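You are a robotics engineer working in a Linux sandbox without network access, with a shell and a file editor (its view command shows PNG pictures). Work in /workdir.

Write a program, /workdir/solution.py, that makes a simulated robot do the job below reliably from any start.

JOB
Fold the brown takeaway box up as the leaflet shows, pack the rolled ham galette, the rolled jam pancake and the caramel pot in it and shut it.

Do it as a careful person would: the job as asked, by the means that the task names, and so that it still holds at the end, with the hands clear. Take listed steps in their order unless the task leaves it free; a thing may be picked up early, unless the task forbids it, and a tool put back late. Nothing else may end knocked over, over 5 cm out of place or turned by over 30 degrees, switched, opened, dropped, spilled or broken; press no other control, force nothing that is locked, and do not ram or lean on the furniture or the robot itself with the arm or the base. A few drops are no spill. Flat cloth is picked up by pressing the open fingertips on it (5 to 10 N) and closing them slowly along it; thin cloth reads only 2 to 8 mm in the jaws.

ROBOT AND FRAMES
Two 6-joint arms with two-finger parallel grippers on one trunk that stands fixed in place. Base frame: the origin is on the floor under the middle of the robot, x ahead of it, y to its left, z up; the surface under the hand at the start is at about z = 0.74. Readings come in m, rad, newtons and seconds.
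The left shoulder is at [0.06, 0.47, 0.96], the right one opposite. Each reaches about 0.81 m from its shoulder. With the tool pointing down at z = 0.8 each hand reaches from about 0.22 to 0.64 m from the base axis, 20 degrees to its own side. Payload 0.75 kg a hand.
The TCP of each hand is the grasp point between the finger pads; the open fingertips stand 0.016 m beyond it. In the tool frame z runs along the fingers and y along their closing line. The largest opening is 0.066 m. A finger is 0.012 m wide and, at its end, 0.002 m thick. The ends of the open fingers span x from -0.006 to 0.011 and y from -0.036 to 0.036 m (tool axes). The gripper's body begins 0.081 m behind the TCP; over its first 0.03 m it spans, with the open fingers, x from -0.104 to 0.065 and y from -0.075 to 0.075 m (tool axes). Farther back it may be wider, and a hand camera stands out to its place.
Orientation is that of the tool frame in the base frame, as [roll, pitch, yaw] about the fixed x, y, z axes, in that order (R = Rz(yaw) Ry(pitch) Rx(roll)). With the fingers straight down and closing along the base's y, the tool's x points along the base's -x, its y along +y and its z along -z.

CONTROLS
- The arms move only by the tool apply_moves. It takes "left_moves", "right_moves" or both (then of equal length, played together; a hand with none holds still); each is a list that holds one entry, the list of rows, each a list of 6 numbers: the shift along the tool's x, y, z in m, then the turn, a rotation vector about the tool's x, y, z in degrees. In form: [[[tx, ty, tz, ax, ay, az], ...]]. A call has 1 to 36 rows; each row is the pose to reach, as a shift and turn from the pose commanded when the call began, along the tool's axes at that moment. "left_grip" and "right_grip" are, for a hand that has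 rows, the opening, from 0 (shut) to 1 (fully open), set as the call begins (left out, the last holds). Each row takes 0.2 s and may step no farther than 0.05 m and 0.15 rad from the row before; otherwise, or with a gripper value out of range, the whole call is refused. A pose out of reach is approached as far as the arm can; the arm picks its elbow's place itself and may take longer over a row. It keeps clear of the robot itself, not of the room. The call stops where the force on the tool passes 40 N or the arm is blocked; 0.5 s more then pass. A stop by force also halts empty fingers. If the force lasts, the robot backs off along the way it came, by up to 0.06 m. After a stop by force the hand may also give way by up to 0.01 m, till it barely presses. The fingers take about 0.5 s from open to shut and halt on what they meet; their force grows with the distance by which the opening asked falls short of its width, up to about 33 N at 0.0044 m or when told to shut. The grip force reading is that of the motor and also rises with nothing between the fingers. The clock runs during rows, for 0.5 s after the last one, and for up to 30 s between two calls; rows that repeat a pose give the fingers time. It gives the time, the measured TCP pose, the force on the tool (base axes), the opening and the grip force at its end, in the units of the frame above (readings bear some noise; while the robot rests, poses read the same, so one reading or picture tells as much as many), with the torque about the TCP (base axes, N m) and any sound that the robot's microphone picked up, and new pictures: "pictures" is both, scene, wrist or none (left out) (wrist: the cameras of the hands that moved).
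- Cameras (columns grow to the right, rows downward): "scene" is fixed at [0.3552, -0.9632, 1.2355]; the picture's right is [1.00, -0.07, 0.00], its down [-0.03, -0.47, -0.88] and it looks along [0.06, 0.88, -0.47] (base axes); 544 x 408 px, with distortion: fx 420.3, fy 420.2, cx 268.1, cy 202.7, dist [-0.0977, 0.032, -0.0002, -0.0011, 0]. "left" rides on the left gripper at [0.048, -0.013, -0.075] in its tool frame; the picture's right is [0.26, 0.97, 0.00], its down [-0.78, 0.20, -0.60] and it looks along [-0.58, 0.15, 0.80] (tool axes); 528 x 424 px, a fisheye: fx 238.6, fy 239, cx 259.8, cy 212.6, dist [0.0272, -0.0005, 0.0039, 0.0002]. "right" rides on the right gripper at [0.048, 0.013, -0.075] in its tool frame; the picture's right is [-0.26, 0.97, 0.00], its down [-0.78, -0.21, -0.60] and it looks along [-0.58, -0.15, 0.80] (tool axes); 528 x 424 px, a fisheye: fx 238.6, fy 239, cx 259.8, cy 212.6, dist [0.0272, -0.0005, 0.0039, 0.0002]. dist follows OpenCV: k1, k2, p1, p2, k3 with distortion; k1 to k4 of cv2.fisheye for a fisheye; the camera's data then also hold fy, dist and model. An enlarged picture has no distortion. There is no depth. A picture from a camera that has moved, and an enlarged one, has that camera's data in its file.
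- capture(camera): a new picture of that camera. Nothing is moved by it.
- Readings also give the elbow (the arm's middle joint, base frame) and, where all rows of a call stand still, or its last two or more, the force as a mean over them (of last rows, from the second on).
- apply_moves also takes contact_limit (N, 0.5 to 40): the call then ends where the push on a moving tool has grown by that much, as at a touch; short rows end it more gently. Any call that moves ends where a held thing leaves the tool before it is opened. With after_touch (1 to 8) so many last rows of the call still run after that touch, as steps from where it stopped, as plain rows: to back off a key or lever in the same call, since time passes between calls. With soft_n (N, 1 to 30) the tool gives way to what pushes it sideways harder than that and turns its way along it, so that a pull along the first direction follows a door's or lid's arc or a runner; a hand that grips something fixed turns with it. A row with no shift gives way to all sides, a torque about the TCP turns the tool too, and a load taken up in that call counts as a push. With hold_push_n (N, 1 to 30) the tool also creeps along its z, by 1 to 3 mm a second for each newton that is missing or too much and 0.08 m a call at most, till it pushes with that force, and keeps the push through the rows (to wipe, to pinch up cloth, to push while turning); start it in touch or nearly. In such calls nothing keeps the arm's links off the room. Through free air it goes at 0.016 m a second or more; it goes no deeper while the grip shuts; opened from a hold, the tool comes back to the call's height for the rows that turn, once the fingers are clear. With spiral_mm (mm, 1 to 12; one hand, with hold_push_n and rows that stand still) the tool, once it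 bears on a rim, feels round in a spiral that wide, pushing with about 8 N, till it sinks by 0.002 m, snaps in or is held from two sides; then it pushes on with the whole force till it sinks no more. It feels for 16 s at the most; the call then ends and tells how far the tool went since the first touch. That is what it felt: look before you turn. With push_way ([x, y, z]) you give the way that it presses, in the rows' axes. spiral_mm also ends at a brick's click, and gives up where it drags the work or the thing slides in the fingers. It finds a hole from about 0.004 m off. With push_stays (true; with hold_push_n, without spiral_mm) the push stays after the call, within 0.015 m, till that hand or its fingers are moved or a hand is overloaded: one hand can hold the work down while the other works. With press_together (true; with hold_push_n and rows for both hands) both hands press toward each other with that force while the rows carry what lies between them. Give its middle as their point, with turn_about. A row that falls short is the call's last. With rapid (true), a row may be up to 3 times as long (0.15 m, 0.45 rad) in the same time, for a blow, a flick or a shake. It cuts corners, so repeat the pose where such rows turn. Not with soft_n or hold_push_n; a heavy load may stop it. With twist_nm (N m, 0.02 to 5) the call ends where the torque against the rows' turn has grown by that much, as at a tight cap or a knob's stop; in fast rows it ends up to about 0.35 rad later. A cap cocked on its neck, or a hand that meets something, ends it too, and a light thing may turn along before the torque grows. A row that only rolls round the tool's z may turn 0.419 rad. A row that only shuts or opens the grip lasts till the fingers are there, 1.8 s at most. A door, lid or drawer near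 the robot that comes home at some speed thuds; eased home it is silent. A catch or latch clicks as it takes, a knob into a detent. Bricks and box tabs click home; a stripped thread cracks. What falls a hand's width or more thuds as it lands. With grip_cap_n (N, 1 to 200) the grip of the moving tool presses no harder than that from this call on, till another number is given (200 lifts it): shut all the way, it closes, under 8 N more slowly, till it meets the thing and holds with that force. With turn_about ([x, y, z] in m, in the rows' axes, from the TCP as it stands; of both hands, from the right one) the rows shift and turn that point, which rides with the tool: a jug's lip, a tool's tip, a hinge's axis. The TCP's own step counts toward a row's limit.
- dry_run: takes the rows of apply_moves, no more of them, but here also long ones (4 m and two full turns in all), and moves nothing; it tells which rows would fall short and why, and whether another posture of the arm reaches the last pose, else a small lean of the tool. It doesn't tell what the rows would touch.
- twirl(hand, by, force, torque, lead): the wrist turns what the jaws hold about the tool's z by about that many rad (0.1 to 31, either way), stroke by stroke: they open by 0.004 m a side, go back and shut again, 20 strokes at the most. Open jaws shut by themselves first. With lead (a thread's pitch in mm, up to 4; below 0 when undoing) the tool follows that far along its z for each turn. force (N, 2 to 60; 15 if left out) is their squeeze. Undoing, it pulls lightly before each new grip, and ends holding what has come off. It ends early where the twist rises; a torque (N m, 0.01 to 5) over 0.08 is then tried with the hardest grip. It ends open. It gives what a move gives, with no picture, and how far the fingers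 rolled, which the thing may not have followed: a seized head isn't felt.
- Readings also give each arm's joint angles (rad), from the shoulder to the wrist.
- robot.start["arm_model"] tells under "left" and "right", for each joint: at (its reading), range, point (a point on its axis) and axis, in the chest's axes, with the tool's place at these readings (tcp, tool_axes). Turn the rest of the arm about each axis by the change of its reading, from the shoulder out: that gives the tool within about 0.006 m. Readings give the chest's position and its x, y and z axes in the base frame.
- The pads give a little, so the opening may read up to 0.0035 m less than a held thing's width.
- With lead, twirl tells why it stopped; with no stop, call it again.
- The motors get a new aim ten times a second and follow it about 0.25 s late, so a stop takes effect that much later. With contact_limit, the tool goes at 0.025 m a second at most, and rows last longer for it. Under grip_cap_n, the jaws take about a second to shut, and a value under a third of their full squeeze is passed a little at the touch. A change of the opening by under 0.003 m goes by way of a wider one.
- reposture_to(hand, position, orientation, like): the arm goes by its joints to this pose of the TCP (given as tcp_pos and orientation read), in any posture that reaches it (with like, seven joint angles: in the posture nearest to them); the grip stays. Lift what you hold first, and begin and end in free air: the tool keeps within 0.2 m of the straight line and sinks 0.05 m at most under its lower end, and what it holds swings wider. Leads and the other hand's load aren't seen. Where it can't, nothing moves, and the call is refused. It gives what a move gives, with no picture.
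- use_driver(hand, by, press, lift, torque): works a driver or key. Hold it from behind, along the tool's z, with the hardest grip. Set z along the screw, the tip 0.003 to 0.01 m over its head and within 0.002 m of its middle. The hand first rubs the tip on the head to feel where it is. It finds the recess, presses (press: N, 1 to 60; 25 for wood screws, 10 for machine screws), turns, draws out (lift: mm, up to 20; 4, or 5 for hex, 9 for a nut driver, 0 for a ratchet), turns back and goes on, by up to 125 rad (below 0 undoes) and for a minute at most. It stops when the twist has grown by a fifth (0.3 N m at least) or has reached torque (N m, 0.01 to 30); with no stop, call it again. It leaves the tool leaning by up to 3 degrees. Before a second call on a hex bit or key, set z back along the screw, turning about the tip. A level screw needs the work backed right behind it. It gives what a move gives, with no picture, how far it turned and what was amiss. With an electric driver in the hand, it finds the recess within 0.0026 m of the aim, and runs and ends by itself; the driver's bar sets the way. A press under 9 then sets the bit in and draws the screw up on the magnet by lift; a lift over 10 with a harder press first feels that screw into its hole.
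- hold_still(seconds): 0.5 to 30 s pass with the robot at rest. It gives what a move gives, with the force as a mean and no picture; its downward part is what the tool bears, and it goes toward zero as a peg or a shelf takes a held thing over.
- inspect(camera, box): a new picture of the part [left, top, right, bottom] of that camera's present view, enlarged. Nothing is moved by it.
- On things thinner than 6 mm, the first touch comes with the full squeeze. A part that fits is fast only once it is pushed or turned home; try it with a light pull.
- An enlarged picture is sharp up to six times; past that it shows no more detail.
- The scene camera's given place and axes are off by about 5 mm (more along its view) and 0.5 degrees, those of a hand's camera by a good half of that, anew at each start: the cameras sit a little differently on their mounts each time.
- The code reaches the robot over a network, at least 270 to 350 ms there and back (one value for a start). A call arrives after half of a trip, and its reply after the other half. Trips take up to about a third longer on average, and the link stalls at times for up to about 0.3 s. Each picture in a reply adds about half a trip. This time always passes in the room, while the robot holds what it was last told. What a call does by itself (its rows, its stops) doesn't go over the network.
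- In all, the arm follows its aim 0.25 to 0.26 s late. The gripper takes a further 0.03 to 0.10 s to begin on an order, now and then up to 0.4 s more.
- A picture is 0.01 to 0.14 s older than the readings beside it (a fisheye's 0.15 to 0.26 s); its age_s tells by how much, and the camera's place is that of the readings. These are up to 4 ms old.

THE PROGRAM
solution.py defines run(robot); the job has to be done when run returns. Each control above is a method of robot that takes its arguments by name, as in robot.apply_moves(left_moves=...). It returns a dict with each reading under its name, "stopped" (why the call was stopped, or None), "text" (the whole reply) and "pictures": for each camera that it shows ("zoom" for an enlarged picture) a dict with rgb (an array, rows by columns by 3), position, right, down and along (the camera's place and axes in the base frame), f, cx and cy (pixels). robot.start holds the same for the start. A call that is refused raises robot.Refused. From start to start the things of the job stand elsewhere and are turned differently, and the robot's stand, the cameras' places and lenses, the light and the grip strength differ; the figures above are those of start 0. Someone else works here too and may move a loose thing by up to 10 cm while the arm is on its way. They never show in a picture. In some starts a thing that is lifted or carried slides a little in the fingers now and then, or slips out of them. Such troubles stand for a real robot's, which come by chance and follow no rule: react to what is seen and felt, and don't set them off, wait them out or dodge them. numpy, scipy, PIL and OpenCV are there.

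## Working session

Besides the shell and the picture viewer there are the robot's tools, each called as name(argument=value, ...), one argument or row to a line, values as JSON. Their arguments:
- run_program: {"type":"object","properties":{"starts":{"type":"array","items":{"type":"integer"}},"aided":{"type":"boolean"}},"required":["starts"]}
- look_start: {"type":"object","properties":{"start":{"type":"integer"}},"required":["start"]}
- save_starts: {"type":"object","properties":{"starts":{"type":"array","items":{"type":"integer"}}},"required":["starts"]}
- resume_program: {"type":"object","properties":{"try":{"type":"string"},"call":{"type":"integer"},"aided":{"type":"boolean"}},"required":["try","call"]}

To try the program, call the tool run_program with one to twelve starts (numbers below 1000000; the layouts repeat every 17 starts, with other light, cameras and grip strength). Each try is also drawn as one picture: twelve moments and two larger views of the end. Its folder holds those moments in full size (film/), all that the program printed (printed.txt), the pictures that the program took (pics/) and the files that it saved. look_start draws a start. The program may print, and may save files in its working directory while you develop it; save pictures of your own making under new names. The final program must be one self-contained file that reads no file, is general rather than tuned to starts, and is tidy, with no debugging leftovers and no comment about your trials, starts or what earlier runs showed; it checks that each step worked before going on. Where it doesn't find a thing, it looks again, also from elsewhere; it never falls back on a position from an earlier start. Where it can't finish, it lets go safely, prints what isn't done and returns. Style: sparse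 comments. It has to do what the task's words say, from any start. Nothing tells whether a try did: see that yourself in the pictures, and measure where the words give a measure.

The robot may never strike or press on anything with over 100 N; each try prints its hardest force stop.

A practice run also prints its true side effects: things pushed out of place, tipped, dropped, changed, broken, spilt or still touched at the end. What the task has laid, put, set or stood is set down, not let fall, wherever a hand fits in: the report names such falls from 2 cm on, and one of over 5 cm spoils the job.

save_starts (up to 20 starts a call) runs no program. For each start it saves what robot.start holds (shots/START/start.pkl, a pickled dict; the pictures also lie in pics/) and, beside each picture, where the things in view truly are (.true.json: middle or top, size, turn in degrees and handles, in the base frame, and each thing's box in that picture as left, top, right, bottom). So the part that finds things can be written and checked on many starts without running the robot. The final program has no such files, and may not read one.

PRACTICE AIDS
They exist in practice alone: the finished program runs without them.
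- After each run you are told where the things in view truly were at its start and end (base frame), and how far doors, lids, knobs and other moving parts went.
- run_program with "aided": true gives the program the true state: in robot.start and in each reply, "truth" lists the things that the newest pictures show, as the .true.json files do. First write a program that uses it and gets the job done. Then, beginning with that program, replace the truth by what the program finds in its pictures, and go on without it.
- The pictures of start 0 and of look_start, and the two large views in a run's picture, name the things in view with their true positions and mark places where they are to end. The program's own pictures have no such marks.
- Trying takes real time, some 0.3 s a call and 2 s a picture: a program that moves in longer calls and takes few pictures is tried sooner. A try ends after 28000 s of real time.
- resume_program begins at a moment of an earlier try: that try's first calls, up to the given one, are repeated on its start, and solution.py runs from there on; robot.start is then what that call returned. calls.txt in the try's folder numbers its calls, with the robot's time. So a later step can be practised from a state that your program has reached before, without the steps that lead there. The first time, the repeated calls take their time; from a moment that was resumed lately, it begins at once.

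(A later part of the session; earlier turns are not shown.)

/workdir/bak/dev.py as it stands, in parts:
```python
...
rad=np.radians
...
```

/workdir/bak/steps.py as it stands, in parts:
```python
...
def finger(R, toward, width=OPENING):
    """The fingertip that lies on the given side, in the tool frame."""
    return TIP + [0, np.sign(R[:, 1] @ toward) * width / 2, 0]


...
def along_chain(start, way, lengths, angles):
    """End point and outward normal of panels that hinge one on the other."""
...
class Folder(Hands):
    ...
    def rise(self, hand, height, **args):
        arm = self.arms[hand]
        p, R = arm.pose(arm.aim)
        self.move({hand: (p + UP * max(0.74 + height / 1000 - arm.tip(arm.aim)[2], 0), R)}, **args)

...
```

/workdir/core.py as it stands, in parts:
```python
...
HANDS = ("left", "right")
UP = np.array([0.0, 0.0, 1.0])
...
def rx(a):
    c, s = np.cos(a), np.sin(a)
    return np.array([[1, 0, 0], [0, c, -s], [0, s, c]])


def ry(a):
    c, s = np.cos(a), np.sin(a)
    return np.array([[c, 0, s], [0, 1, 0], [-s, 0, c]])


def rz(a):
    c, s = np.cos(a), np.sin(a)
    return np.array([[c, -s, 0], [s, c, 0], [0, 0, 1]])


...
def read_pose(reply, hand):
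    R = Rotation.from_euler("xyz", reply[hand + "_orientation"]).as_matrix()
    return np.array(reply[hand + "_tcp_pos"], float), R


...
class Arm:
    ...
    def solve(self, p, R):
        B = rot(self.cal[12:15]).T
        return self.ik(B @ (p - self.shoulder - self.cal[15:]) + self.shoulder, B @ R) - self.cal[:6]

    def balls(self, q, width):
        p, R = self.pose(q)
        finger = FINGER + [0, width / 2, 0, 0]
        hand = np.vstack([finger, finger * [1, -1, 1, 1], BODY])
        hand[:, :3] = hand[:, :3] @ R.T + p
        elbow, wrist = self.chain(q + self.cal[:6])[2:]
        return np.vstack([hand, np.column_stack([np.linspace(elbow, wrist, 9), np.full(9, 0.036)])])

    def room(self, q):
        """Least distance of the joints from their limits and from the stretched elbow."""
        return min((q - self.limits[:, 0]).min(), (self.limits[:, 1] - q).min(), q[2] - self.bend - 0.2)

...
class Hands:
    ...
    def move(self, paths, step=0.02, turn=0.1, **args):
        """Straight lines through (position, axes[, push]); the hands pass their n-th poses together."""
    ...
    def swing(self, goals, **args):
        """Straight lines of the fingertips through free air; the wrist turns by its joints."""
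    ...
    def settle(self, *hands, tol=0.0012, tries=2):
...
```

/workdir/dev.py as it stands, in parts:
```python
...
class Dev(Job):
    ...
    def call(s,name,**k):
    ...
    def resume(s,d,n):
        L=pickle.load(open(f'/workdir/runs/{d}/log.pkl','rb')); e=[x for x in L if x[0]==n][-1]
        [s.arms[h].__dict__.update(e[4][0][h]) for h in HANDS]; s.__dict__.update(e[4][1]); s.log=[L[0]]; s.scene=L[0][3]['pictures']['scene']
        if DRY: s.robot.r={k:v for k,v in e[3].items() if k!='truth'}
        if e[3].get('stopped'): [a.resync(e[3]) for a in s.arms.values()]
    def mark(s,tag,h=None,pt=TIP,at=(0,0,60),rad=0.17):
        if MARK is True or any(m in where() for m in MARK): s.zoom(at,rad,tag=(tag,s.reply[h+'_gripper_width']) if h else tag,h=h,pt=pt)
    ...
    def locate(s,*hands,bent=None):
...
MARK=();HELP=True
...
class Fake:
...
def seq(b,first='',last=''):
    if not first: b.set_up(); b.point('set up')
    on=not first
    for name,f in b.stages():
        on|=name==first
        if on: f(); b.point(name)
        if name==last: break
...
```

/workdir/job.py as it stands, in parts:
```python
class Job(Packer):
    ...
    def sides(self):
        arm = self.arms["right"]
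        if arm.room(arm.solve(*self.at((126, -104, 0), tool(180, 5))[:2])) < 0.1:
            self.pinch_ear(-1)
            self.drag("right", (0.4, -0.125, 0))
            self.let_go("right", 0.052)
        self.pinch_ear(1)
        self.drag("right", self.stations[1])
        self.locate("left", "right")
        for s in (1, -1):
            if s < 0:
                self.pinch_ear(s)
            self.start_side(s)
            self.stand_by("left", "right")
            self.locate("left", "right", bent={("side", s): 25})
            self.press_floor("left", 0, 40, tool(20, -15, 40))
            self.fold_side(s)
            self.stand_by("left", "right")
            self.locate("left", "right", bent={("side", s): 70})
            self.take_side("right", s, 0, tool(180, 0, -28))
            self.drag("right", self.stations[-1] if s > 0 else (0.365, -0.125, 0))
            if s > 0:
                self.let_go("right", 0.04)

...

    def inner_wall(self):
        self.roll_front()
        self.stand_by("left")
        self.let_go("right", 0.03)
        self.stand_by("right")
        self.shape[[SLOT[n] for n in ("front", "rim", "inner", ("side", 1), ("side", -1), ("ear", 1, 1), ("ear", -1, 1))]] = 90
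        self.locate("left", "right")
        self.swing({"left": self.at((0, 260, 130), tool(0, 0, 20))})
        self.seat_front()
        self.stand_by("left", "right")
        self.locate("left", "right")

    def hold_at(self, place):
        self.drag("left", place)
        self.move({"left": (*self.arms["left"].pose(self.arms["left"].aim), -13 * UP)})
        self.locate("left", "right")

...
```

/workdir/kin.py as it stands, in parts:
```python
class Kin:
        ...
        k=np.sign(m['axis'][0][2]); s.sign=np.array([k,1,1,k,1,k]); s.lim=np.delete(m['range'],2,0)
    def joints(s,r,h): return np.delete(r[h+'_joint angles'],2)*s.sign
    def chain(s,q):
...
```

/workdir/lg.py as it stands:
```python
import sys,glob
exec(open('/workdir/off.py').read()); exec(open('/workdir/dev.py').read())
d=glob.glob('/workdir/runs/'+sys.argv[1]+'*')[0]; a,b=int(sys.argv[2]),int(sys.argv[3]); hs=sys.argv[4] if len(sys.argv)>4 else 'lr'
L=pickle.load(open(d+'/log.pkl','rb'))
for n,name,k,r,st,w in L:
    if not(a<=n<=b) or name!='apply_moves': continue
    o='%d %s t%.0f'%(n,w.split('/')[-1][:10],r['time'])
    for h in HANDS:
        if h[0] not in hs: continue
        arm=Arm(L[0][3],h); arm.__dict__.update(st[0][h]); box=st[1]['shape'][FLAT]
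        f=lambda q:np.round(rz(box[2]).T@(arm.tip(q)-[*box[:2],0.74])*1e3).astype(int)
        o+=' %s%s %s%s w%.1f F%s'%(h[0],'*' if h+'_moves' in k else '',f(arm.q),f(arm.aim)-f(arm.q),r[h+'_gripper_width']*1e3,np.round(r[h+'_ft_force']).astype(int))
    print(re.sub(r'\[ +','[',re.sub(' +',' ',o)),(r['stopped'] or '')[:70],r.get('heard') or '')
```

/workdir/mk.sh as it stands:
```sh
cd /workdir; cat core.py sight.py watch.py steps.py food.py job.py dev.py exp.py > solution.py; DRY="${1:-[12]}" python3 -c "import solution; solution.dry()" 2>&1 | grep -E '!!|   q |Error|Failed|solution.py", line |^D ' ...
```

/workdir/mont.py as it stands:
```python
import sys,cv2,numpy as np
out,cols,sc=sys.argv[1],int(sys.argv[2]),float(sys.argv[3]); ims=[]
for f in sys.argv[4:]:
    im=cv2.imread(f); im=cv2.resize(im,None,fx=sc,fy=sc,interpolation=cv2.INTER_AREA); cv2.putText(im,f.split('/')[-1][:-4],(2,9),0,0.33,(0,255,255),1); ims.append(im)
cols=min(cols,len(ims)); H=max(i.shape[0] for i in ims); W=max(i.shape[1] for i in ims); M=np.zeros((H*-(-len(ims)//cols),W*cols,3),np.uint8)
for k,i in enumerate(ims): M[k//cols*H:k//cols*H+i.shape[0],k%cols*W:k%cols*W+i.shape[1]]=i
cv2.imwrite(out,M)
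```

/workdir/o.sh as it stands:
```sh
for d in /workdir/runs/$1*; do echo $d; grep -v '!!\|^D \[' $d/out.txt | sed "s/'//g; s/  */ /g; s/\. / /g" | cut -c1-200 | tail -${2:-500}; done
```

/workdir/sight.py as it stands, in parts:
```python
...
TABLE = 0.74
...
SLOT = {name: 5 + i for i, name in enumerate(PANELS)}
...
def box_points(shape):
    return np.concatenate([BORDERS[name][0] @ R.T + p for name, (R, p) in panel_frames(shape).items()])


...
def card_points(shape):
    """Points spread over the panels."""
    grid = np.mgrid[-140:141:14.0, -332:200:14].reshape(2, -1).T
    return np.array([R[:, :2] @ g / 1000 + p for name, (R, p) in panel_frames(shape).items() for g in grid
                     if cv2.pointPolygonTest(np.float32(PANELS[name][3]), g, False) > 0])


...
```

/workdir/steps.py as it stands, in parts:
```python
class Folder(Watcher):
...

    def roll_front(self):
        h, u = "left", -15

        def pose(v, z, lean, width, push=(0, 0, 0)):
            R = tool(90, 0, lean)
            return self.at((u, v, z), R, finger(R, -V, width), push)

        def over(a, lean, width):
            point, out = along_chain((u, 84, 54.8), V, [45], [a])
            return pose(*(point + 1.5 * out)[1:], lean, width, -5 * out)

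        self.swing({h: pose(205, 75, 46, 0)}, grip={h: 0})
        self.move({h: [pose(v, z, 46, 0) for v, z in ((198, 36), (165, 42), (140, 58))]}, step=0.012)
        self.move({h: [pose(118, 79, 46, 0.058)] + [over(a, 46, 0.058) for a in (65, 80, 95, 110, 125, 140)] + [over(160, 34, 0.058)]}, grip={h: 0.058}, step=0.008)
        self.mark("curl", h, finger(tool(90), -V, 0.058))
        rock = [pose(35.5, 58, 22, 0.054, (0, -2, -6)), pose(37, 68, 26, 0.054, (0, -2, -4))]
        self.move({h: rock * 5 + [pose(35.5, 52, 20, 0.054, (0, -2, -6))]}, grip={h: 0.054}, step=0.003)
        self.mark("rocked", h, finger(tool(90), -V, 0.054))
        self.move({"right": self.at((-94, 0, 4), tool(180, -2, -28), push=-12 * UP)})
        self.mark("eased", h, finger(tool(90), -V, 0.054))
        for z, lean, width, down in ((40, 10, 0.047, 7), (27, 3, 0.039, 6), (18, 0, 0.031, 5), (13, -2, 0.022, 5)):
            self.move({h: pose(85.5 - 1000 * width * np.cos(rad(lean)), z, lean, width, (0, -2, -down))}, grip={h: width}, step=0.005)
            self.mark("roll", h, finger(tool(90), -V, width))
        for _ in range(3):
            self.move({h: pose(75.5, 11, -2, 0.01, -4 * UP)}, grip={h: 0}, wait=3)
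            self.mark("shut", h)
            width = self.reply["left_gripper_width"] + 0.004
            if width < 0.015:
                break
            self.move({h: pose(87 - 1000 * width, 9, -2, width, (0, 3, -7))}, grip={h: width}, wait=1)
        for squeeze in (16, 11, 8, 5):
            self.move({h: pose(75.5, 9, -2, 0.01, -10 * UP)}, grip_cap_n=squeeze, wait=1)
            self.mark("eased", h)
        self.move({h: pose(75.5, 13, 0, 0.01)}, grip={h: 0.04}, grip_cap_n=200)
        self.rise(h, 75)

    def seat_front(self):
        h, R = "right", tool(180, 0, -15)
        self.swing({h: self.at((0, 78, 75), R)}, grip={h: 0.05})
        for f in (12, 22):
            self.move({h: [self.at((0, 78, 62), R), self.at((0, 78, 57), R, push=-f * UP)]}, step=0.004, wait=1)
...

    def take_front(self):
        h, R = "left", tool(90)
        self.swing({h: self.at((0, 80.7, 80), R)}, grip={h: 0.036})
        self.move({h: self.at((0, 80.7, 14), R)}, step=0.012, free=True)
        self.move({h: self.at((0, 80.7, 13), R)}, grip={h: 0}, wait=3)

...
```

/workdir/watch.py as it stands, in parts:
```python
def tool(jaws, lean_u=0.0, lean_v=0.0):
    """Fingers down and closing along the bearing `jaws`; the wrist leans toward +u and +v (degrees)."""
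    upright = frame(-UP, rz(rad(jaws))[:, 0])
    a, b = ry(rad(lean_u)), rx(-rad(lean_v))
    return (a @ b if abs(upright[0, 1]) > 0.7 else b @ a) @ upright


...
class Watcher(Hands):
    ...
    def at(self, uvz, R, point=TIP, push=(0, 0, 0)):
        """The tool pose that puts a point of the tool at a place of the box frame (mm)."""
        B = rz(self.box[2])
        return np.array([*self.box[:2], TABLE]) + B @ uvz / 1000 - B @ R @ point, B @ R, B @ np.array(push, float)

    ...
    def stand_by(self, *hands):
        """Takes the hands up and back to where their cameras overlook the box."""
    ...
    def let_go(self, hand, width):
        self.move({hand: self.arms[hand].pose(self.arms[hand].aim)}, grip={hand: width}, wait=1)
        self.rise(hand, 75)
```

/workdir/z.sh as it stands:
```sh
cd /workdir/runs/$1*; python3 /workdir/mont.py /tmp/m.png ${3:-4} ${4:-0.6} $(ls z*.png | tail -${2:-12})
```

```bash
cd /workdir && grep -l click runs/*/out.txt | head; grep -h -B4 -A4 click runs/04[2-4]*/out.txt | cut -c1-170 | head -50; sh z.sh 057 6 3 0.8
```

```text
runs/044_start12/out.txt
  !! 112 drag:self.move({hand: path + [(path[-1][0] - lift * UP, {'rplat': 13}
  !! 113 go:b.drag(h,(0.365,-0.06,0)); b.move({h:b.arms[h].pos {'rplat': 13}
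#115 t214 locate {'Sn': 88, 'EFn': 90, 'EBn': -1, 'T': 75, 'I': 104, 'F': 90, 'EFp': 90, 'Sp': 88, 'EBp': -1} box [367.2 -60.    0.5]
   >> heard: click, click
#118 t221 ('seat', 0.0497) {'T': 82, 'I': 97, 'F': 90, 'EFn': 90, 'EFp': 90, 'Sn': 89, 'Sp': 89, 'B': -2, 'EBn': -1, 'EBp': -1} box [367.2 -59.8   0.3] [-1.6 78.1 56. ] [
#121 t226 ('seat', 0.0497) {'T': 90, 'I': 89, 'F': 90, 'EFn': 90, 'EFp': 90, 'Sn': 89, 'Sp': 89, 'B': -2, 'EBn': -1, 'EBp': -1} box [367.  -60.2   0.5] [-1.2 77.8 54.9] [
#124 t232 locate {'EBp': -1, 'EBn': -1, 'T': 91, 'Sp': 89, 'Sn': 89, 'F': 90, 'I': 88, 'EFn': 90} box [366.8 -61.    0.5]
#129 t243 locate {'F': 90, 'I': 89, 'T': 91, 'EFp': 90, 'EFn': 90, 'Sp': 89, 'Sn': 89, 'EBp': -1, 'EBn': -1} box [364.2 -29.   -0.5]
```

View /tmp/m.png

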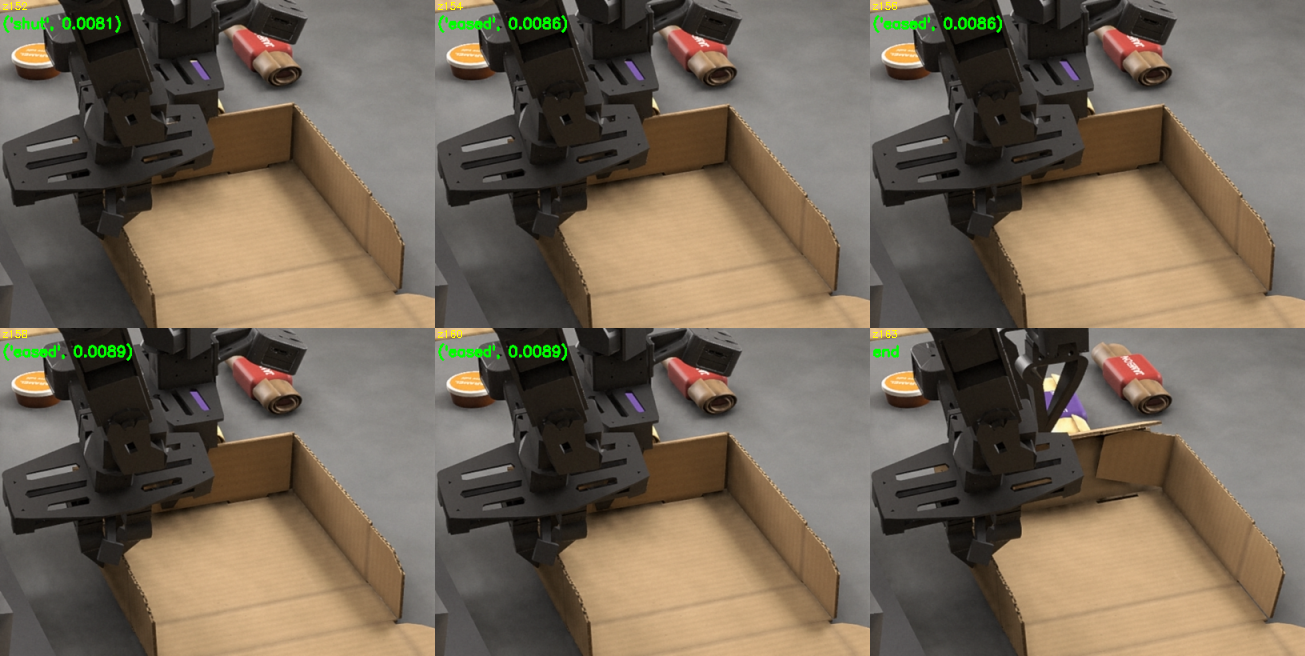

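```bash
cd /workdir && cat > t.py <<'EOF'
import os; os.environ['DRY']='[12]'
exec(open('off.py').read()); exec(open('dev.py').read())
r=Fake(12); r.b=b=Dev(r); b.box=(0.365,-0.07,0)
b.shape[[SLOT[n] for n in ("front", "rim", "inner", ("side", 1), ("side", -1), ("ear", 1, 1), ("ear", -1, 1))]] = 90
P=np.vstack([card_points(b.shape),box_points(b.shape)[:,1]]); T=KDTree(P[P[:,1]<0.0])
l,a=b.arms['left'],b.arms['right']
for lu in (0,8):
  A=l.balls(l.solve(*b.at((-15,80.5,12),tool(90,lu,-2))[:2]),0.012); res=[]
  for u,az,lean,jaws in product(range(-80,81,10),range(-60,41,10),range(30,66,5),(90,135,180,225)):
    R=rz(rad(az))@rx(rad(lean))@tool(jaws); q=a.solve(*b.at((u,79,57),R)[:2])
    if a.room(q)<0.1: continue
    B=a.balls(q,0)
    c=(np.linalg.norm(A[:,None,:3]-B[:,:3],axis=2)-A[:,None,3]-B[:,3]).min(); d=(T.query(B[:,:3])[0]-B[:,3])[12:21].min(); e=(T.query(B[:,:3])[0]-B[:,3])[42:].min()
    res.append((round(min(c,e)*1e3),u,az,lean,jaws,round(d*1e3),round(e*1e3),round(q[4],2)))
  for lean in range(30,66,5): print(lu,sorted([x for x in res if x[3]==lean])[::-1][:3])
EOF
python3 t.py
```

```text
0 [(-3, -80, -60, 30, 225, 767, 790, 0.58), (-3, -80, -60, 30, 135, 775, 792, 0.58), (-4, -80, -50, 30, 135, 775, 791, 0.46)]
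0 [(0, -80, -60, 35, 225, 763, 782, 0.54), (0, -80, -60, 35, 135, 773, 785, 0.54), (-2, -80, -50, 35, 225, 763, 782, 0.4)]
0 [(4, -80, -60, 40, 225, 760, 775, 0.53), (4, -80, -60, 40, 135, 771, 777, 0.53), (3, 80, 30, 40, 90, 776, 773, 1.26)]
0 [(8, 80, 30, 45, 90, 774, 762, 1.27), (8, 80, 20, 45, 90, 774, 761, 1.05), (7, 80, 10, 45, 90, 774, 761, 0.86)]
0 [(13, 80, 30, 50, 90, 772, 752, 1.28), (12, 80, 20, 50, 90, 772, 751, 1.06), (12, 80, 10, 50, 90, 772, 750, 0.87)]
0 [(18, 80, 20, 55, 90, 769, 740, 1.08), (17, 80, 10, 55, 90, 769, 739, 0.89), (16, 80, 20, 55, 180, 753, 742, 1.08)]
0 [(23, 80, 20, 60, 90, 766, 729, 1.12), (23, 80, 10, 60, 90, 766, 728, 0.93), (22, 80, 20, 60, 180, 749, 732, 1.11)]
0 [(28, 80, 20, 65, 180, 744, 723, 1.15), (28, 80, 20, 65, 90, 762, 718, 1.16), (27, 80, 10, 65, 180, 745, 723, 0.98)]
8 [(11, -80, -60, 30, 225, 767, 790, 0.58), (11, -80, -60, 30, 135, 775, 792, 0.58), (10, -80, -50, 30, 225, 766, 789, 0.47)]
8 [(15, -80, -60, 35, 225, 763, 782, 0.54), (15, -80, -60, 35, 135, 773, 785, 0.54), (13, -80, -50, 35, 225, 763, 782, 0.4)]
8 [(18, -80, -60, 40, 225, 760, 775, 0.53), (18, -80, -60, 40, 135, 771, 777, 0.53), (17, -80, -60, 40, 180, 764, 772, 0.53)]
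8 [(22, -80, -60, 45, 225, 756, 766, 0.56), (22, -80, -60, 45, 135, 768, 769, 0.55), (21, -80, -60, 45, 180, 761, 763, 0.55)]
8 [(26, -80, -60, 50, 225, 752, 758, 0.61), (25, -80, -60, 50, 180, 757, 755, 0.61), (25, -80, -60, 50, 90, 772, 756, 0.61)]
8 [(30, -80, -60, 55, 225, 748, 749, 0.68), (29, -80, -60, 55, 180, 753, 745, 0.68), (29, -80, -60, 55, 90, 769, 745, 0.68)]
8 [(33, -80, -60, 60, 225, 743, 740, 0.77), (33, -80, -60, 60, 180, 749, 736, 0.77), (33, -80, -60, 60, 90, 766, 734, 0.77)]
8 [(37, -80, -60, 65, 135, 755, 733, 0.87), (36, -80, -60, 65, 225, 739, 731, 0.87), (36, -80, -60, 65, 180, 745, 727, 0.87)]
```

```bash
cd /workdir && python3 - <<'EOF'
s=open('steps.py').read()
a=s.index("    def roll_front"); b=s.index("    def take_front")
s=s[:a]+'''    def roll_front(self):
        """Curls the inner wall over the ears, rocks it till they slip under it, and squeezes it against the front wall."""
        h = "left"

        def pose(v, z, lean, width, push=(0, 0, 0), u=-15):
            R = tool(90, 0, lean)
            return self.at((u, v, z), R, finger(R, -V, width), push)

        def over(a, lean, width):
            point, out = along_chain((0, 84, 54.8), V, [45], [a])
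            return pose(*(point + 1.5 * out)[1:], lean, width, -5 * out)

        self.swing({h: pose(205, 75, 46, 0)}, grip={h: 0})
        self.move({h: [pose(v, z, 46, 0) for v, z in ((198, 36), (165, 42), (140, 58))]}, step=0.012)
        curl = [over(a, 46, 0.058) for a in range(65, 141, 15)]
        self.move({h: [pose(118, 79, 46, 0.058), *curl, over(160, 34, 0.058)]}, grip={h: 0.058}, step=0.008)
        self.mark("curl", h, finger(tool(90), -V, 0.058))
        rock = [pose(35.5, 58, 22, 0.054, (0, -2, -6)), pose(37, 68, 26, 0.054, (0, -2, -4))]
        self.move({h: rock * 5 + [pose(35.5, 52, 20, 0.054, (0, -2, -6))]}, grip={h: 0.054}, step=0.003)
        self.mark("rocked", h, finger(tool(90), -V, 0.054))
        self.move({"right": self.at((-94, 0, 4), tool(180, -2, -28), push=-12 * UP)})
        for z, lean, width, down, u in ((40, 10, 47, 7, -15), (27, 3, 39, 6, -8), (19, 0, 31, 5, 5), (14, -2, 22, 4, 15)):
            goal = pose(85.5 - width * np.cos(rad(lean)), z, lean, width / 1000, (2, -2, -down), u)
            self.move({h: goal}, grip={h: width / 1000}, step=0.005)
            self.mark("roll", h, finger(tool(90), -V, width / 1000))
        for _ in range(3):
            self.move({h: pose(75.5, 12, -2, 0.01, -4 * UP, 15)}, grip={h: 0}, wait=3)
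            self.mark("shut", h)
            width = self.reply["left_gripper_width"] + 0.004
            if width < 0.015:
                return width > 0.0105
            self.move({h: pose(87 - 1000 * width, 9, -2, width, (0, 3, -7), 15)}, grip={h: width}, wait=1)

    def seat_front(self):
        """The right hand presses the tabs home, at first while the left one still holds the walls together."""
        h, R = "right", tool(180, -20, -10)
        holder = self.arms["left"]
        self.let_go(h, 0.03)
        self.swing({h: self.at((-76, 50, 75), R)}, grip={h: 0})
        self.move({h: self.at((-76, 78, 70), R)}, step=0.008, free=True)
        for width, squeeze in ((0, 9), (0.03, 200)):
            self.move({"left": holder.pose()}, grip={"left": width}, grip_cap_n=squeeze, wait=1)
            self.move({h: [self.at((-76, 78, 62), R), self.at((-76, 78, 56), R, push=-22 * UP)]}, step=0.004, wait=1)
            self.mark("seat", h)
        self.rise(h, 75)
        self.rise("left", 75)

'''+s[b:]
open('steps.py','w').write(s)
s=open('job.py').read()
a=s.index("    def inner_wall"); b=s.index("    def hold_at")
s=s[:a]+'''    def inner_wall(self):
        self.roll_front()
        self.seat_front()
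        self.shape[[SLOT[n] for n in ("front", "rim", "inner", ("side", 1), ("side", -1), ("ear", 1, 1), ("ear", -1, 1))]] = 90
        self.stand_by("right")
        self.stand_by("left")
        self.locate("left", "right")

'''+s[b:]
open('job.py','w').write(s)
EOF
cat > exp.py <<'EOF'
HELP=False;MARK=('roll_front','seat_front')
def go(b):
    b.resume('056_start12',133); seq(b,'inner wall')
EOF
sh mk.sh "[12]"
```

```text
D start 12
  !! 146 inner_wall/seat_front {'arms': 9}
  !! 153 inner_wall/seat_front {'arms': 1}
  !! 154 inner_wall/stand_by {'arms': 1}
  !! 155 inner_wall/stand_by {'arms': -11}
D carry galette [517. 213. 270.] -> [416. -36. 450.] lean 24 off -2 cpu 3
D carry pancake [426. 164.  84.] -> [314. -36.  90.] lean 7 off 0 cpu 3
D carry pot [311. 270.   0.] -> [365. -30. 105.] lean 7 off 0 cpu 3
D time 780
```

```bash
cd /workdir && python3 - <<'EOF'
s=open('steps.py').read()
s=s.replace('''        self.rise(h, 75)
        self.rise("left", 75)
''','''        self.move({h: [self.at((-76, 78, 68), R), self.at((-76, -20, 80), R)]})
''').replace("self.at((-76, 50, 75), R)","self.at((-76, 30, 75), R)").replace("self.at((-76, 78, 70), R)","self.at((-76, 78, 68), R)")
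open('steps.py','w').write(s)
s=open('job.py').read()
s=s.replace('''        self.stand_by("right")
        self.stand_by("left")
        self.locate("left", "right")

    def hold_at''','''        self.stand_by("left", "right")
        self.locate("left", "right")

    def hold_at''')
open('job.py','w').write(s)
EOF
sh mk.sh "[12]"
```

```text
D start 12
D carry galette [517. 213. 270.] -> [416. -36. 450.] lean 24 off -2 cpu 2
D carry pancake [426. 164.  84.] -> [314. -36.  90.] lean 7 off 0 cpu 2
D carry pot [311. 270.   0.] -> [365. -30. 105.] lean 7 off 0 cpu 3
D time 775
```

resume_program(
  try="056_start12",
  call=133,
  aided=true,
)

```text
start 12: the program ran to its end; ended at 423 s after 39 calls; force stops 1, the hardest at 44 N; side effects: crepe box inner is still touched; picture: runs/058_start12/film.png
truly, at the start (base frame, m): brown takeaway box middle [0.4, -0.122, 0.741], turned 179.0 degrees; rolled ham galette middle [0.539, 0.119, 0.752], turned 26.0 degrees; brown takeaway box inside top [0.4, -0.124, 0.743], turned 179.0 degrees; rolled jam pancake middle [0.425, 0.163, 0.752], turned -98.0 degrees; caramel pot middle [0.336, 0.225, 0.749], turned 149.0 degrees; brown takeaway box inner wall middle [0.402, 0.048, 0.741], turned to -0.0 degrees (shut 90.0, open 0.0); brown takeaway box wall top middle [0.402, 0.019, 0.741], turned to -0.0 degrees (shut 90.0, open 0.0); brown takeaway box front wall middle [0.401, -0.011, 0.741], turned to -0.0 degrees (shut 90.0, open 0.0); brown takeaway box right front ear middle [0.281, -0.01, 0.741], turned to -0.0 degrees (shut 90.0, open 0.0); brown takeaway box right side middle [0.279, -0.12, 0.741], turned to 0.0 degrees (shut 90.0, open 0.0); brown takeaway box left front ear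 middle [0.522, -0.014, 0.741], turned to -0.0 degrees (shut 90.0, open 0.0); brown takeaway box right back ear middle [0.278, -0.23, 0.741], turned to 0.0 degrees (shut 90.0, open 0.0); brown takeaway box back wall middle [0.398, -0.233, 0.741], turned to -0.0 degrees (shut 90.0, open 0.0); brown takeaway box right lid wing middle [0.287, -0.34, 0.741], turned to 0.0 degrees (shut 90.0, open 0.0); brown takeaway box left side middle [0.52, -0.124, 0.741], turned to 0.0 degrees (shut 90.0, open 0.0); brown takeaway box lid middle [0.397, -0.338, 0.741], turned to 0.0 degrees (shut 90.0, open 0.0)
truly, at the end (base frame, m): brown takeaway box middle [0.373, -0.06, 0.741], turned -178.0 degrees; rolled ham galette middle [0.518, 0.214, 0.752], turned 89.0 degrees; brown takeaway box inside top [0.373, -0.062, 0.743], turned -178.0 degrees; rolled jam pancake middle [0.425, 0.163, 0.752], turned -98.0 degrees; caramel pot middle [0.311, 0.27, 0.749], turned 149.0 degrees; brown takeaway box inner wall middle [0.37, 0.013, 0.799], turned to 47.2 degrees (shut 90.0, open 0.0); brown takeaway box wall top middle [0.369, 0.041, 0.794], turned to 57.8 degrees (shut 90.0, open 0.0); brown takeaway box front wall middle [0.37, 0.033, 0.766], turned to 68.5 degrees (shut 90.0, open 0.0); brown takeaway box left front ear middle [0.44, 0.015, 0.772], turned to 104.9 degrees (shut 90.0, open 0.0); brown takeaway box right front ear middle [0.297, 0.005, 0.773], turned to 115.6 degrees (shut 90.0, open 0.0); brown takeaway box left side middle [0.471, -0.057, 0.768], turned to 81.1 degrees (shut 90.0, open 0.0); brown takeaway box right side middle [0.274, -0.064, 0.768], turned to 78.6 degrees (shut 90.0, open 0.0); brown takeaway box lid middle [0.38, -0.277, 0.741], turned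 to -0.0 degrees (shut 90.0, open 0.0); brown takeaway box right back ear middle [0.277, -0.174, 0.768], turned to 0.3 degrees (shut 90.0, open 0.0); brown takeaway box back wall middle [0.376, -0.171, 0.741], turned to 0.0 degrees (shut 90.0, open 0.0); brown takeaway box right lid wing middle [0.27, -0.283, 0.742], turned to 0.9 degrees (shut 90.0, open 0.0)
truly, parts that move: brown takeaway box inner wall turns from 90 (shut) to 0 (open) degrees: -0 at the start, -0 to 109.8 on the way, 47.2 at the end; brown takeaway box wall top turns from 90 (shut) to 0 (open) degrees: -0 at the start, -0 to 92.6 on the way, 57.8 at the end; brown takeaway box front wall turns from 90 (shut) to 0 (open) degrees: -0 at the start, -0 to 90.5 on the way, 68.5 at the end; brown takeaway box right front ear turns from 90 (shut) to 0 (open) degrees: -0 at the start, -0 to 118.4 on the way, 115.6 at the end; brown takeaway box right side turns from 90 (shut) to 0 (open) degrees: 0 at the start, 0 to 92 on the way, 78.6 at the end; brown takeaway box left front ear turns from 90 (shut) to 0 (open) degrees: -0 at the start, -0 to 117 on the way, 104.9 at the end; brown takeaway box right back ear turns from 90 (shut) to 0 (open) degrees: 0 at the start, 0 to 0.3 on the way, 0.3 at the end; brown takeaway box back wall turns from 90 (shut) to 0 (open) degrees: -0 at the start, -0 to 1.7 on the way, 0 at the end
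```

```bash
cd /workdir && sh o.sh 058
```

```text
/workdir/runs/058_start12
#137 (curl, 0.0589) I14 T54 F90 EFp117 Sp68 box [368.8 -69.6 -1 ] [-11.8 42.2 72.6] [-4.9, 6.8, 7.5]
#139 (rocked, 0.0537) I28 T66 EFp111 Sp86 box [369 -69 -1.3] [-11.2 36.1 53.9] [-8.4, 13.2, 12.1]
#142 (roll, 0.047) I33 T85 EFn92 Sn89 EFp93 Sp89 box [369 -69.4 -1.4] [-11.7 40.9 36.9] [-7.2, 9.5, 5.2]
 >> 143 inner_wall/roll_front stopped in row 3 (left hand): the held thing left the tool; the commanded pose is now the measured one
#145 (roll, 0.0381) I38 T92 EFp90 box [368.2 -69 -1.1] [-10.1 47 28.9] [-6.2, 6.2, 5.1]
 >> 146 inner_wall/roll_front stopped in row 4 (left hand): the held thing left the tool; the commanded pose is now the measured one
#148 (roll, 0.0313) I59 box [369.2 -71.8 -2.2] [ 0.7 54.7 17.4] [-5.4, 5.3, 4.0]
 >> 149 inner_wall/roll_front stopped in row 3 (left hand): the held thing left the tool; the commanded pose is now the measured one
#151 (roll, 0.0227) I73 T89 box [370 -73 -2.6] [ 2.9 62.9 14.6] [-15.1, 15.9, 4.8]
#153 (shut, 0.0084) I110 T70 box [370.2 -73.8 -2.9] [ 3 80.6 16.3] [0.7, -5.2, -3.6]
#160 (seat, 0.0) box [377.4 -68 -1.8] [-89 68.5 45.3] [-0.5, 1.4, 20.2]
#163 (seat, 0.0) I80 T67 EFn89 box [374 -60.2 1.5] [-81.8 63.2 40 ] [2.8, 8.2, 17.1]
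L169 inner_wall I58 T46 F50 EFn83 Sn72 EFp76 Sp77 box 372 -62 1.7 err -0.5 9.9 0.3 371 0.84 {I: 87, T: 94, F: 58, EFp: 90}
@169 t413 inner wall
 >> 172 back_ears/take_front stops so far: 1, the hardest at 44 N
 >> 172 back_ears/take_front stopped in row 2 (left hand): the force on the tool passed its limit at 44 N (the readings are from after the stop); the commanded pose is now the mea
EXC 172 Stopped(stopped in row 2 (left hand): the force on the tool passed its limit at 44 N (the readings are from after the stop); the commanded pose is now the measured one) [seq:if on: f(); b.poin
```

```bash
cd /workdir && python3 lg.py 058 150 165; sh z.sh 058 3 3 0.8
```

```text
150 roll_front t379 l* [6 71 15][9 4 -1] w22.7 F[-15 16 5] r* [-91 1 11][-3 -1 -7] w1.9 F[2 2 11]  
152 roll_front t382 l* [8 77 16][7 3 -4] w8.4 F[1 -5 -4] r [-91 1 11][-3 -1 -7] w1.9 F[1 1 14]  
154 let_go t384 l [12 81 17][3 -1 -5] w8.4 F[3 -5 -4] r* [-94 -3 4][0 3 0] w30.0 F[3 3 -4]  
155 let_go t386 l [12 81 17][3 -1 -5] w8.4 F[3 -5 -2] r* [-95 -1 73][1 1 2] w30.0 F[-1 0 -8]  
156 seat_front t391 l [13 81 17][2 -1 -5] w8.4 F[2 -3 -2] r* [-77 28 72][1 2 3] w0.0 F[-4 -10 1]  
157 seat_front t393 l [13 81 18][2 -1 -6] w8.4 F[3 -4 -2] r* [-77 76 67][1 2 1] w0.0 F[-3 -12 2]  
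158 seat_front t395 l* [12 83 21][1 -2 -3] w8.6 F[8 -11 -6] r [-77 77 67][1 1 1] w0.0 F[-4 -12 1]  
159 seat_front t397 l [12 83 22][1 -2 -4] w8.9 F[-1 0 -5] r* [-79 73 45][3 5 11] w0.0 F[0 1 20]  
161 seat_front t399 l* [11 81 28][1 2 -6] w30.0 F[11 -16 -5] r [-79 72 42][3 6 14] w0.0 F[0 3 17]  
162 seat_front t401 l [12 83 29][0 0 -7] w29.7 F[10 -14 -5] r* [-79 70 40][3 8 16] w0.0 F[3 8 17]  
164 seat_front t405 l [11 83 29][1 0 -7] w30.0 F[9 -11 -4] r* [-75 -18 81][-1 -2 -1] w0.0 F[4 10 -4]  
165 stand_by t406 l* [11 85 80][1 -2 -5] w29.7 F[1 -2 -6] r [-76 -19 80][0 -1 0] w0.0 F[5 10 -5]  
```

View /tmp/m.png

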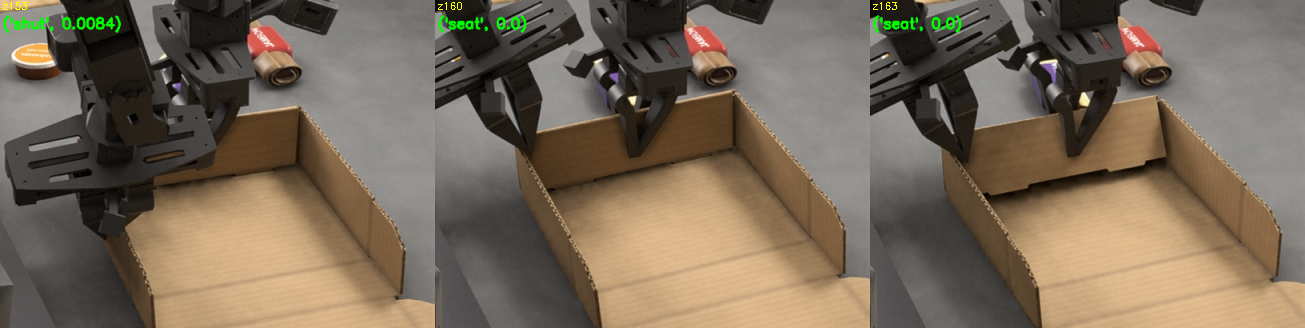

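```bash
cd /workdir && cat > exp.py <<'EOF'
def go(b):
    def show(t):
        r=b.reply; print(t,round(r['time'],1),*[(np.round((read_pose(r,h)[0]-a.cmd[0])*1e3,1),r[h+'_ft_force']) for h,a in b.arms.items()],r.get('stopped'))
    def rp(h,dz=0):
        a=b.arms[h]; a.cmd=(a.cmd[0]+dz*UP,a.cmd[1])
        try: r=b.call('reposture_to',hand=h,position=a.cmd[0].tolist(),orientation=Rotation.from_matrix(a.cmd[1]).as_euler('xyz').tolist(),like=b.reply[h+'_joint angles']); show('rp '+h)
        except Exception as e: print(repr(e))
    b.box=b.tbox; b.shape[2]=TABLE
    b.swing({'left':b.at((0,130,100),tool(90,0,10)),'right':b.at((-50,-100,60),tool(180,0,-28))},grip={'right':0}); show('free')
    rp('left'); print(b.reply['text'][:300]); rp('right')
    b.move({'right':[b.at((-50,-100,10),tool(180,0,-28)),b.at((-50,-100,0),tool(180,0,-28),push=-12*UP)]},step=0.004); show('press')
    rp('left'); rp('right'); rp('right',-0.002); rp('right',0.002)
    b.move({'right':b.at((-50,-100,60),tool(180,0,-28))}); show('up')
    b.move({'left':[b.at((0,130,130),tool(90,0,10)),b.at((0,130,100),tool(90,0,10))]}); show('again')
    rp('left',0.03); rp('left',-0.03)
EOF
sh mk.sh
```

```text
D start 12
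D time 27
```

run_program(
  starts=[12],
  aided=true,
)

```text
start 12: the program ran to its end; ended at 18 s after 5 calls; force stops 1, the hardest at 46 N; side effects: crepe box back is still touched; picture: runs/059_start12/film.png
truly, at the start (base frame, m): brown takeaway box middle [0.4, -0.122, 0.741], turned 179.0 degrees; rolled ham galette middle [0.539, 0.119, 0.752], turned 26.0 degrees; brown takeaway box inside top [0.4, -0.124, 0.743], turned 179.0 degrees; rolled jam pancake middle [0.425, 0.163, 0.752], turned -98.0 degrees; caramel pot middle [0.336, 0.225, 0.749], turned 149.0 degrees; brown takeaway box inner wall middle [0.402, 0.048, 0.741], turned to -0.0 degrees (shut 90.0, open 0.0); brown takeaway box wall top middle [0.402, 0.019, 0.741], turned to -0.0 degrees (shut 90.0, open 0.0); brown takeaway box front wall middle [0.401, -0.011, 0.741], turned to -0.0 degrees (shut 90.0, open 0.0); brown takeaway box right front ear middle [0.281, -0.01, 0.741], turned to -0.0 degrees (shut 90.0, open 0.0); brown takeaway box right side middle [0.279, -0.12, 0.741], turned to 0.0 degrees (shut 90.0, open 0.0); brown takeaway box left front ear middle [0.522, -0.014, 0.741], turned to -0.0 degrees (shut 90.0, open 0.0); brown takeaway box right back ear middle [0.278, -0.23, 0.741], turned to 0.0 degrees (shut 90.0, open 0.0); brown takeaway box back wall middle [0.398, -0.233, 0.741], turned to -0.0 degrees (shut 90.0, open 0.0); brown takeaway box right lid wing middle [0.287, -0.34, 0.741], turned to 0.0 degrees (shut 90.0, open 0.0); brown takeaway box left side middle [0.52, -0.124, 0.741], turned to 0.0 degrees (shut 90.0, open 0.0); brown takeaway box lid middle [0.397, -0.338, 0.741], turned to 0.0 degrees (shut 90.0, open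 0.0)
truly, at the end (base frame, m): brown takeaway box middle [0.405, -0.118, 0.741], turned 179.0 degrees; rolled ham galette middle [0.539, 0.119, 0.752], turned 26.0 degrees; brown takeaway box inside top [0.405, -0.12, 0.743], turned 179.0 degrees; rolled jam pancake middle [0.425, 0.163, 0.752], turned -98.0 degrees; caramel pot middle [0.336, 0.225, 0.749], turned 149.0 degrees; brown takeaway box back wall middle [0.403, -0.229, 0.741], turned to 0.0 degrees (shut 90.0, open 0.0); brown takeaway box right back ear middle [0.283, -0.227, 0.742], turned to 0.2 degrees (shut 90.0, open 0.0); brown takeaway box front wall middle [0.406, -0.008, 0.741], turned to 0.0 degrees (shut 90.0, open 0.0); brown takeaway box wall top middle [0.407, 0.022, 0.741], turned to -0.0 degrees (shut 90.0, open 0.0); brown takeaway box inner wall middle [0.407, 0.052, 0.741], turned to -0.0 degrees (shut 90.0, open 0.0); brown takeaway box lid middle [0.402, -0.335, 0.741], turned to 0.0 degrees (shut 90.0, open 0.0); brown takeaway box right lid wing middle [0.291, -0.336, 0.742], turned to 0.3 degrees (shut 90.0, open 0.0); brown takeaway box right side middle [0.284, -0.117, 0.742], turned to 0.1 degrees (shut 90.0, open 0.0); brown takeaway box right front ear middle [0.286, -0.006, 0.742], turned to -0.0 degrees (shut 90.0, open 0.0); brown takeaway box left front ear middle [0.527, -0.01, 0.742], turned to 0.0 degrees (shut 90.0, open 0.0); brown takeaway box left back ear middle [0.524, -0.23, 0.742], turned to 0.2 degrees (shut 90.0, open 0.0)
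truly, parts that move: brown takeaway box inner wall turns from 90 (shut) to 0 (open) degrees: -0 at the start, -0 to -0 on the way, -0 at the end; brown takeaway box wall top turns from 90 (shut) to 0 (open) degrees: -0 at the start, -0 to -0 on the way, -0 at the end; brown takeaway box front wall turns from 90 (shut) to 0 (open) degrees: -0 at the start, -0 to -0 on the way, 0 at the end; brown takeaway box right front ear turns from 90 (shut) to 0 (open) degrees: -0 at the start, -0 to -0 on the way, -0 at the end; brown takeaway box right side turns from 90 (shut) to 0 (open) degrees: 0 at the start, 0 to 0.1 on the way, 0.1 at the end; brown takeaway box left front ear turns from 90 (shut) to 0 (open) degrees: -0 at the start, -0 to -0 on the way, 0 at the end; brown takeaway box right back ear turns from 90 (shut) to 0 (open) degrees: 0 at the start, 0 to 0.2 on the way, 0.2 at the end; brown takeaway box back wall turns from 90 (shut) to 0 (open) degrees: -0 at the start, -0 to -0 on the way, 0 at the end
```

```bash
cd /workdir && sh o.sh 059
```

```text
/workdir/runs/059_start12
free 11.2 (array([1.1, 2.3, 0.4]), [-10.9, 12.8, 0.7]) (array([0.7, 4.3, 5.2]), [3.1, 0.6, 3.8]) None
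rp left 12.3 (array([-0.1, 2 , -5.5]), [1.1, -0.3, 3.7]) (array([0.6, 4 , 4.7]), [0.7, 0.5, 4.4]) None
time: 12.3
left_tcp_pos: [0.4021, 0.0118, 0.8493]
left_orientation: [-2.981, -0.01, 3.137]
left_ft_force: [1.1, -0.3, 3.7]
left_ft_torque: [0.24, 0.12, 0.02]
left_gripper_width: 0.0659
left_finger_force: 0.1
left_joint angles: [0.89, 0.808, 0.0, 1.025, 0.119, 1.194, 0.848]
left_elbow: [0.222, 0.269,
rp right 13.3 (array([-0.2, 2.1, -5.8]), [0.6, -0.4, 3.5]) (array([-1.1, 0.6, -0.4]), [1.7, 0.7, 4.2]) None
 >> 5 _run_module_as_main/_run_code stops so far: 1, the hardest at 46 N
 >> 5 _run_module_as_main/_run_code stopped in row 16 (right hand): the force on the tool passed its limit at 46 N (the readings are from after the stop); the commanded pose is now the m
EXC 5 Stopped(stopped in row 16 (right hand): the force on the tool passed its limit at 46 N (the readings are from after the stop); the commanded pose is now the measured one) []
```

```bash
cd /workdir && cat > exp.py <<'EOF'
def go(b):
    def show(t):
        r=b.reply; print(t,round(r['time'],1),*[(np.round((read_pose(r,h)[0]-a.cmd[0])*1e3,1),r[h+'_ft_force']) for h,a in b.arms.items()],r.get('stopped'))
    def rp(h,dz=0):
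        a=b.arms[h]; a.cmd=(a.cmd[0]+dz*UP,a.cmd[1])
        try: r=b.call('reposture_to',hand=h,position=a.cmd[0].tolist(),orientation=Rotation.from_matrix(a.cmd[1]).as_euler('xyz').tolist(),like=b.reply[h+'_joint angles']); show('rp '+h)
        except Exception as e: print(repr(e))
    b.resume('056_start12',12)
    b.swing({'left':b.at((0,250,150),tool(90,0,10)),'right':b.at((-50,-100,150),tool(180,0,-28))},grip={'right':0}); show('free')
    rp('left'); rp('right'); rp('left'); rp('right')
    rng=np.random.default_rng(1)
    for i in range(40):
        g={}
        for h,s in (('left',1),('right',-1)):
            a=b.arms[h]; a.bias*=0
            while 1:
                r,az=rng.uniform(0.28,0.66),rng.uniform(0,1.0); p=a.shoulder+[r*np.cos(az),-s*r*np.sin(az),0]; p[2]=TABLE+rng.uniform(0.11,0.2)
                R=rz(-s*az)@ry(rad(rng.uniform(-45,15)))@rx(rad(rng.uniform(-25,25)))@tool(rng.uniform(20,160))
                if p[0]>0.35 and s*p[1]>0.14 and a.room(a.solve(p,R))>0.1 and a.solve(p,R)[4]>0.3: break
            g[h]=p,R
        b.swing(g)
        for h in HANDS: b.arms[h].bias*=0
        for dz in (-0.03,0): b.move({h:(p+dz*UP,R) for h,(p,R) in g.items()},step=0.012)
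    b.swing({'left':b.at((0,250,150),tool(90,0,10)),'right':b.at((-50,-100,60),tool(180,0,-28))},grip={'right':0}); b.settle('left','right'); show('free')
    b.move({'right':[b.at((-50,-100,15),tool(180,0,-28)),b.at((-50,-100,4),tool(180,0,-28),push=-10*UP)]},step=0.004); show('press')
    rp('left'); rp('right'); rp('right',-0.002); rp('right',0.002)
    b.move({'right':b.at((-50,-100,60),tool(180,0,-28))}); show('up')
EOF
sh mk.sh
```

```text
D start 12
D time 499
```

resume_program(
  try="056_start12",
  call=12,
  aided=true,
)

```text
start 12: the program ran to its end; ended at 488 s after 143 calls; force stops 0; side effects: none; picture: runs/060_start12/film.png
truly, at the start (base frame, m): brown takeaway box middle [0.4, -0.122, 0.741], turned 179.0 degrees; rolled ham galette middle [0.539, 0.119, 0.752], turned 26.0 degrees; brown takeaway box inside top [0.4, -0.124, 0.743], turned 179.0 degrees; rolled jam pancake middle [0.425, 0.163, 0.752], turned -98.0 degrees; caramel pot middle [0.336, 0.225, 0.749], turned 149.0 degrees; brown takeaway box inner wall middle [0.402, 0.048, 0.741], turned to -0.0 degrees (shut 90.0, open 0.0); brown takeaway box wall top middle [0.402, 0.019, 0.741], turned to -0.0 degrees (shut 90.0, open 0.0); brown takeaway box front wall middle [0.401, -0.011, 0.741], turned to -0.0 degrees (shut 90.0, open 0.0); brown takeaway box right front ear middle [0.281, -0.01, 0.741], turned to -0.0 degrees (shut 90.0, open 0.0); brown takeaway box right side middle [0.279, -0.12, 0.741], turned to 0.0 degrees (shut 90.0, open 0.0); brown takeaway box left front ear middle [0.522, -0.014, 0.741], turned to -0.0 degrees (shut 90.0, open 0.0); brown takeaway box right back ear middle [0.278, -0.23, 0.741], turned to 0.0 degrees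 (shut 90.0, open 0.0); brown takeaway box back wall middle [0.398, -0.233, 0.741], turned to -0.0 degrees (shut 90.0, open 0.0); brown takeaway box right lid wing middle [0.287, -0.34, 0.741], turned to 0.0 degrees (shut 90.0, open 0.0); brown takeaway box left side middle [0.52, -0.124, 0.741], turned to 0.0 degrees (shut 90.0, open 0.0); brown takeaway box lid middle [0.397, -0.338, 0.741], turned to 0.0 degrees (shut 90.0, open 0.0)
truly, at the end (base frame, m): brown takeaway box middle [0.402, -0.121, 0.742], turned 179.0 degrees; rolled ham galette middle [0.539, 0.119, 0.752], turned 26.0 degrees; rolled jam pancake middle [0.425, 0.163, 0.752], turned -98.0 degrees; caramel pot middle [0.336, 0.225, 0.749], turned 149.0 degrees; brown takeaway box back wall middle [0.4, -0.231, 0.742], turned to -0.0 degrees (shut 90.0, open 0.0); brown takeaway box right back ear middle [0.28, -0.229, 0.742], turned to 0.1 degrees (shut 90.0, open 0.0); brown takeaway box lid middle [0.399, -0.337, 0.741], turned to 0.0 degrees (shut 90.0, open 0.0); brown takeaway box right lid wing middle [0.288, -0.338, 0.742], turned to 0.1 degrees (shut 90.0, open 0.0); brown takeaway box right side middle [0.281, -0.119, 0.742], turned to 0.1 degrees (shut 90.0, open 0.0); brown takeaway box inner wall middle [0.405, 0.05, 0.742], turned to -0.0 degrees (shut 90.0, open 0.0); brown takeaway box left back ear middle [0.521, -0.232, 0.742], turned to 0.0 degrees (shut 90.0, open 0.0); brown takeaway box wall top middle [0.404, 0.02, 0.742], turned to -0.0 degrees (shut 90.0, open 0.0); brown takeaway box left lid wing middle [0.509, -0.342, 0.741], turned to 0.0 degrees (shut 90.0, open 0.0); brown takeaway box left side middle [0.523, -0.122, 0.742], turned to 0.0 degrees (shut 90.0,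 open 0.0); brown takeaway box front wall middle [0.404, -0.01, 0.742], turned to 0.0 degrees (shut 90.0, open 0.0); brown takeaway box lid flap middle [0.397, -0.438, 0.741], turned to -0.0 degrees (shut 90.0, open 0.0)
truly, parts that move: brown takeaway box inner wall turns from 90 (shut) to 0 (open) degrees: -0 at the start, -0 to -0 on the way, -0 at the end; brown takeaway box wall top turns from 90 (shut) to 0 (open) degrees: -0 at the start, -0 to -0 on the way, -0 at the end; brown takeaway box front wall turns from 90 (shut) to 0 (open) degrees: -0 at the start, -0 to -0 on the way, 0 at the end; brown takeaway box right front ear turns from 90 (shut) to 0 (open) degrees: -0 at the start, -0 to -0 on the way, -0 at the end; brown takeaway box right side turns from 90 (shut) to 0 (open) degrees: 0 at the start, 0 to 0.1 on the way, 0.1 at the end; brown takeaway box left front ear turns from 90 (shut) to 0 (open) degrees: -0 at the start, -0 to -0 on the way, -0 at the end; brown takeaway box right back ear turns from 90 (shut) to 0 (open) degrees: 0 at the start, 0 to 0.1 on the way, 0.1 at the end; brown takeaway box back wall turns from 90 (shut) to 0 (open) degrees: -0 at the start, -0 to -0 on the way, -0 at the end
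```

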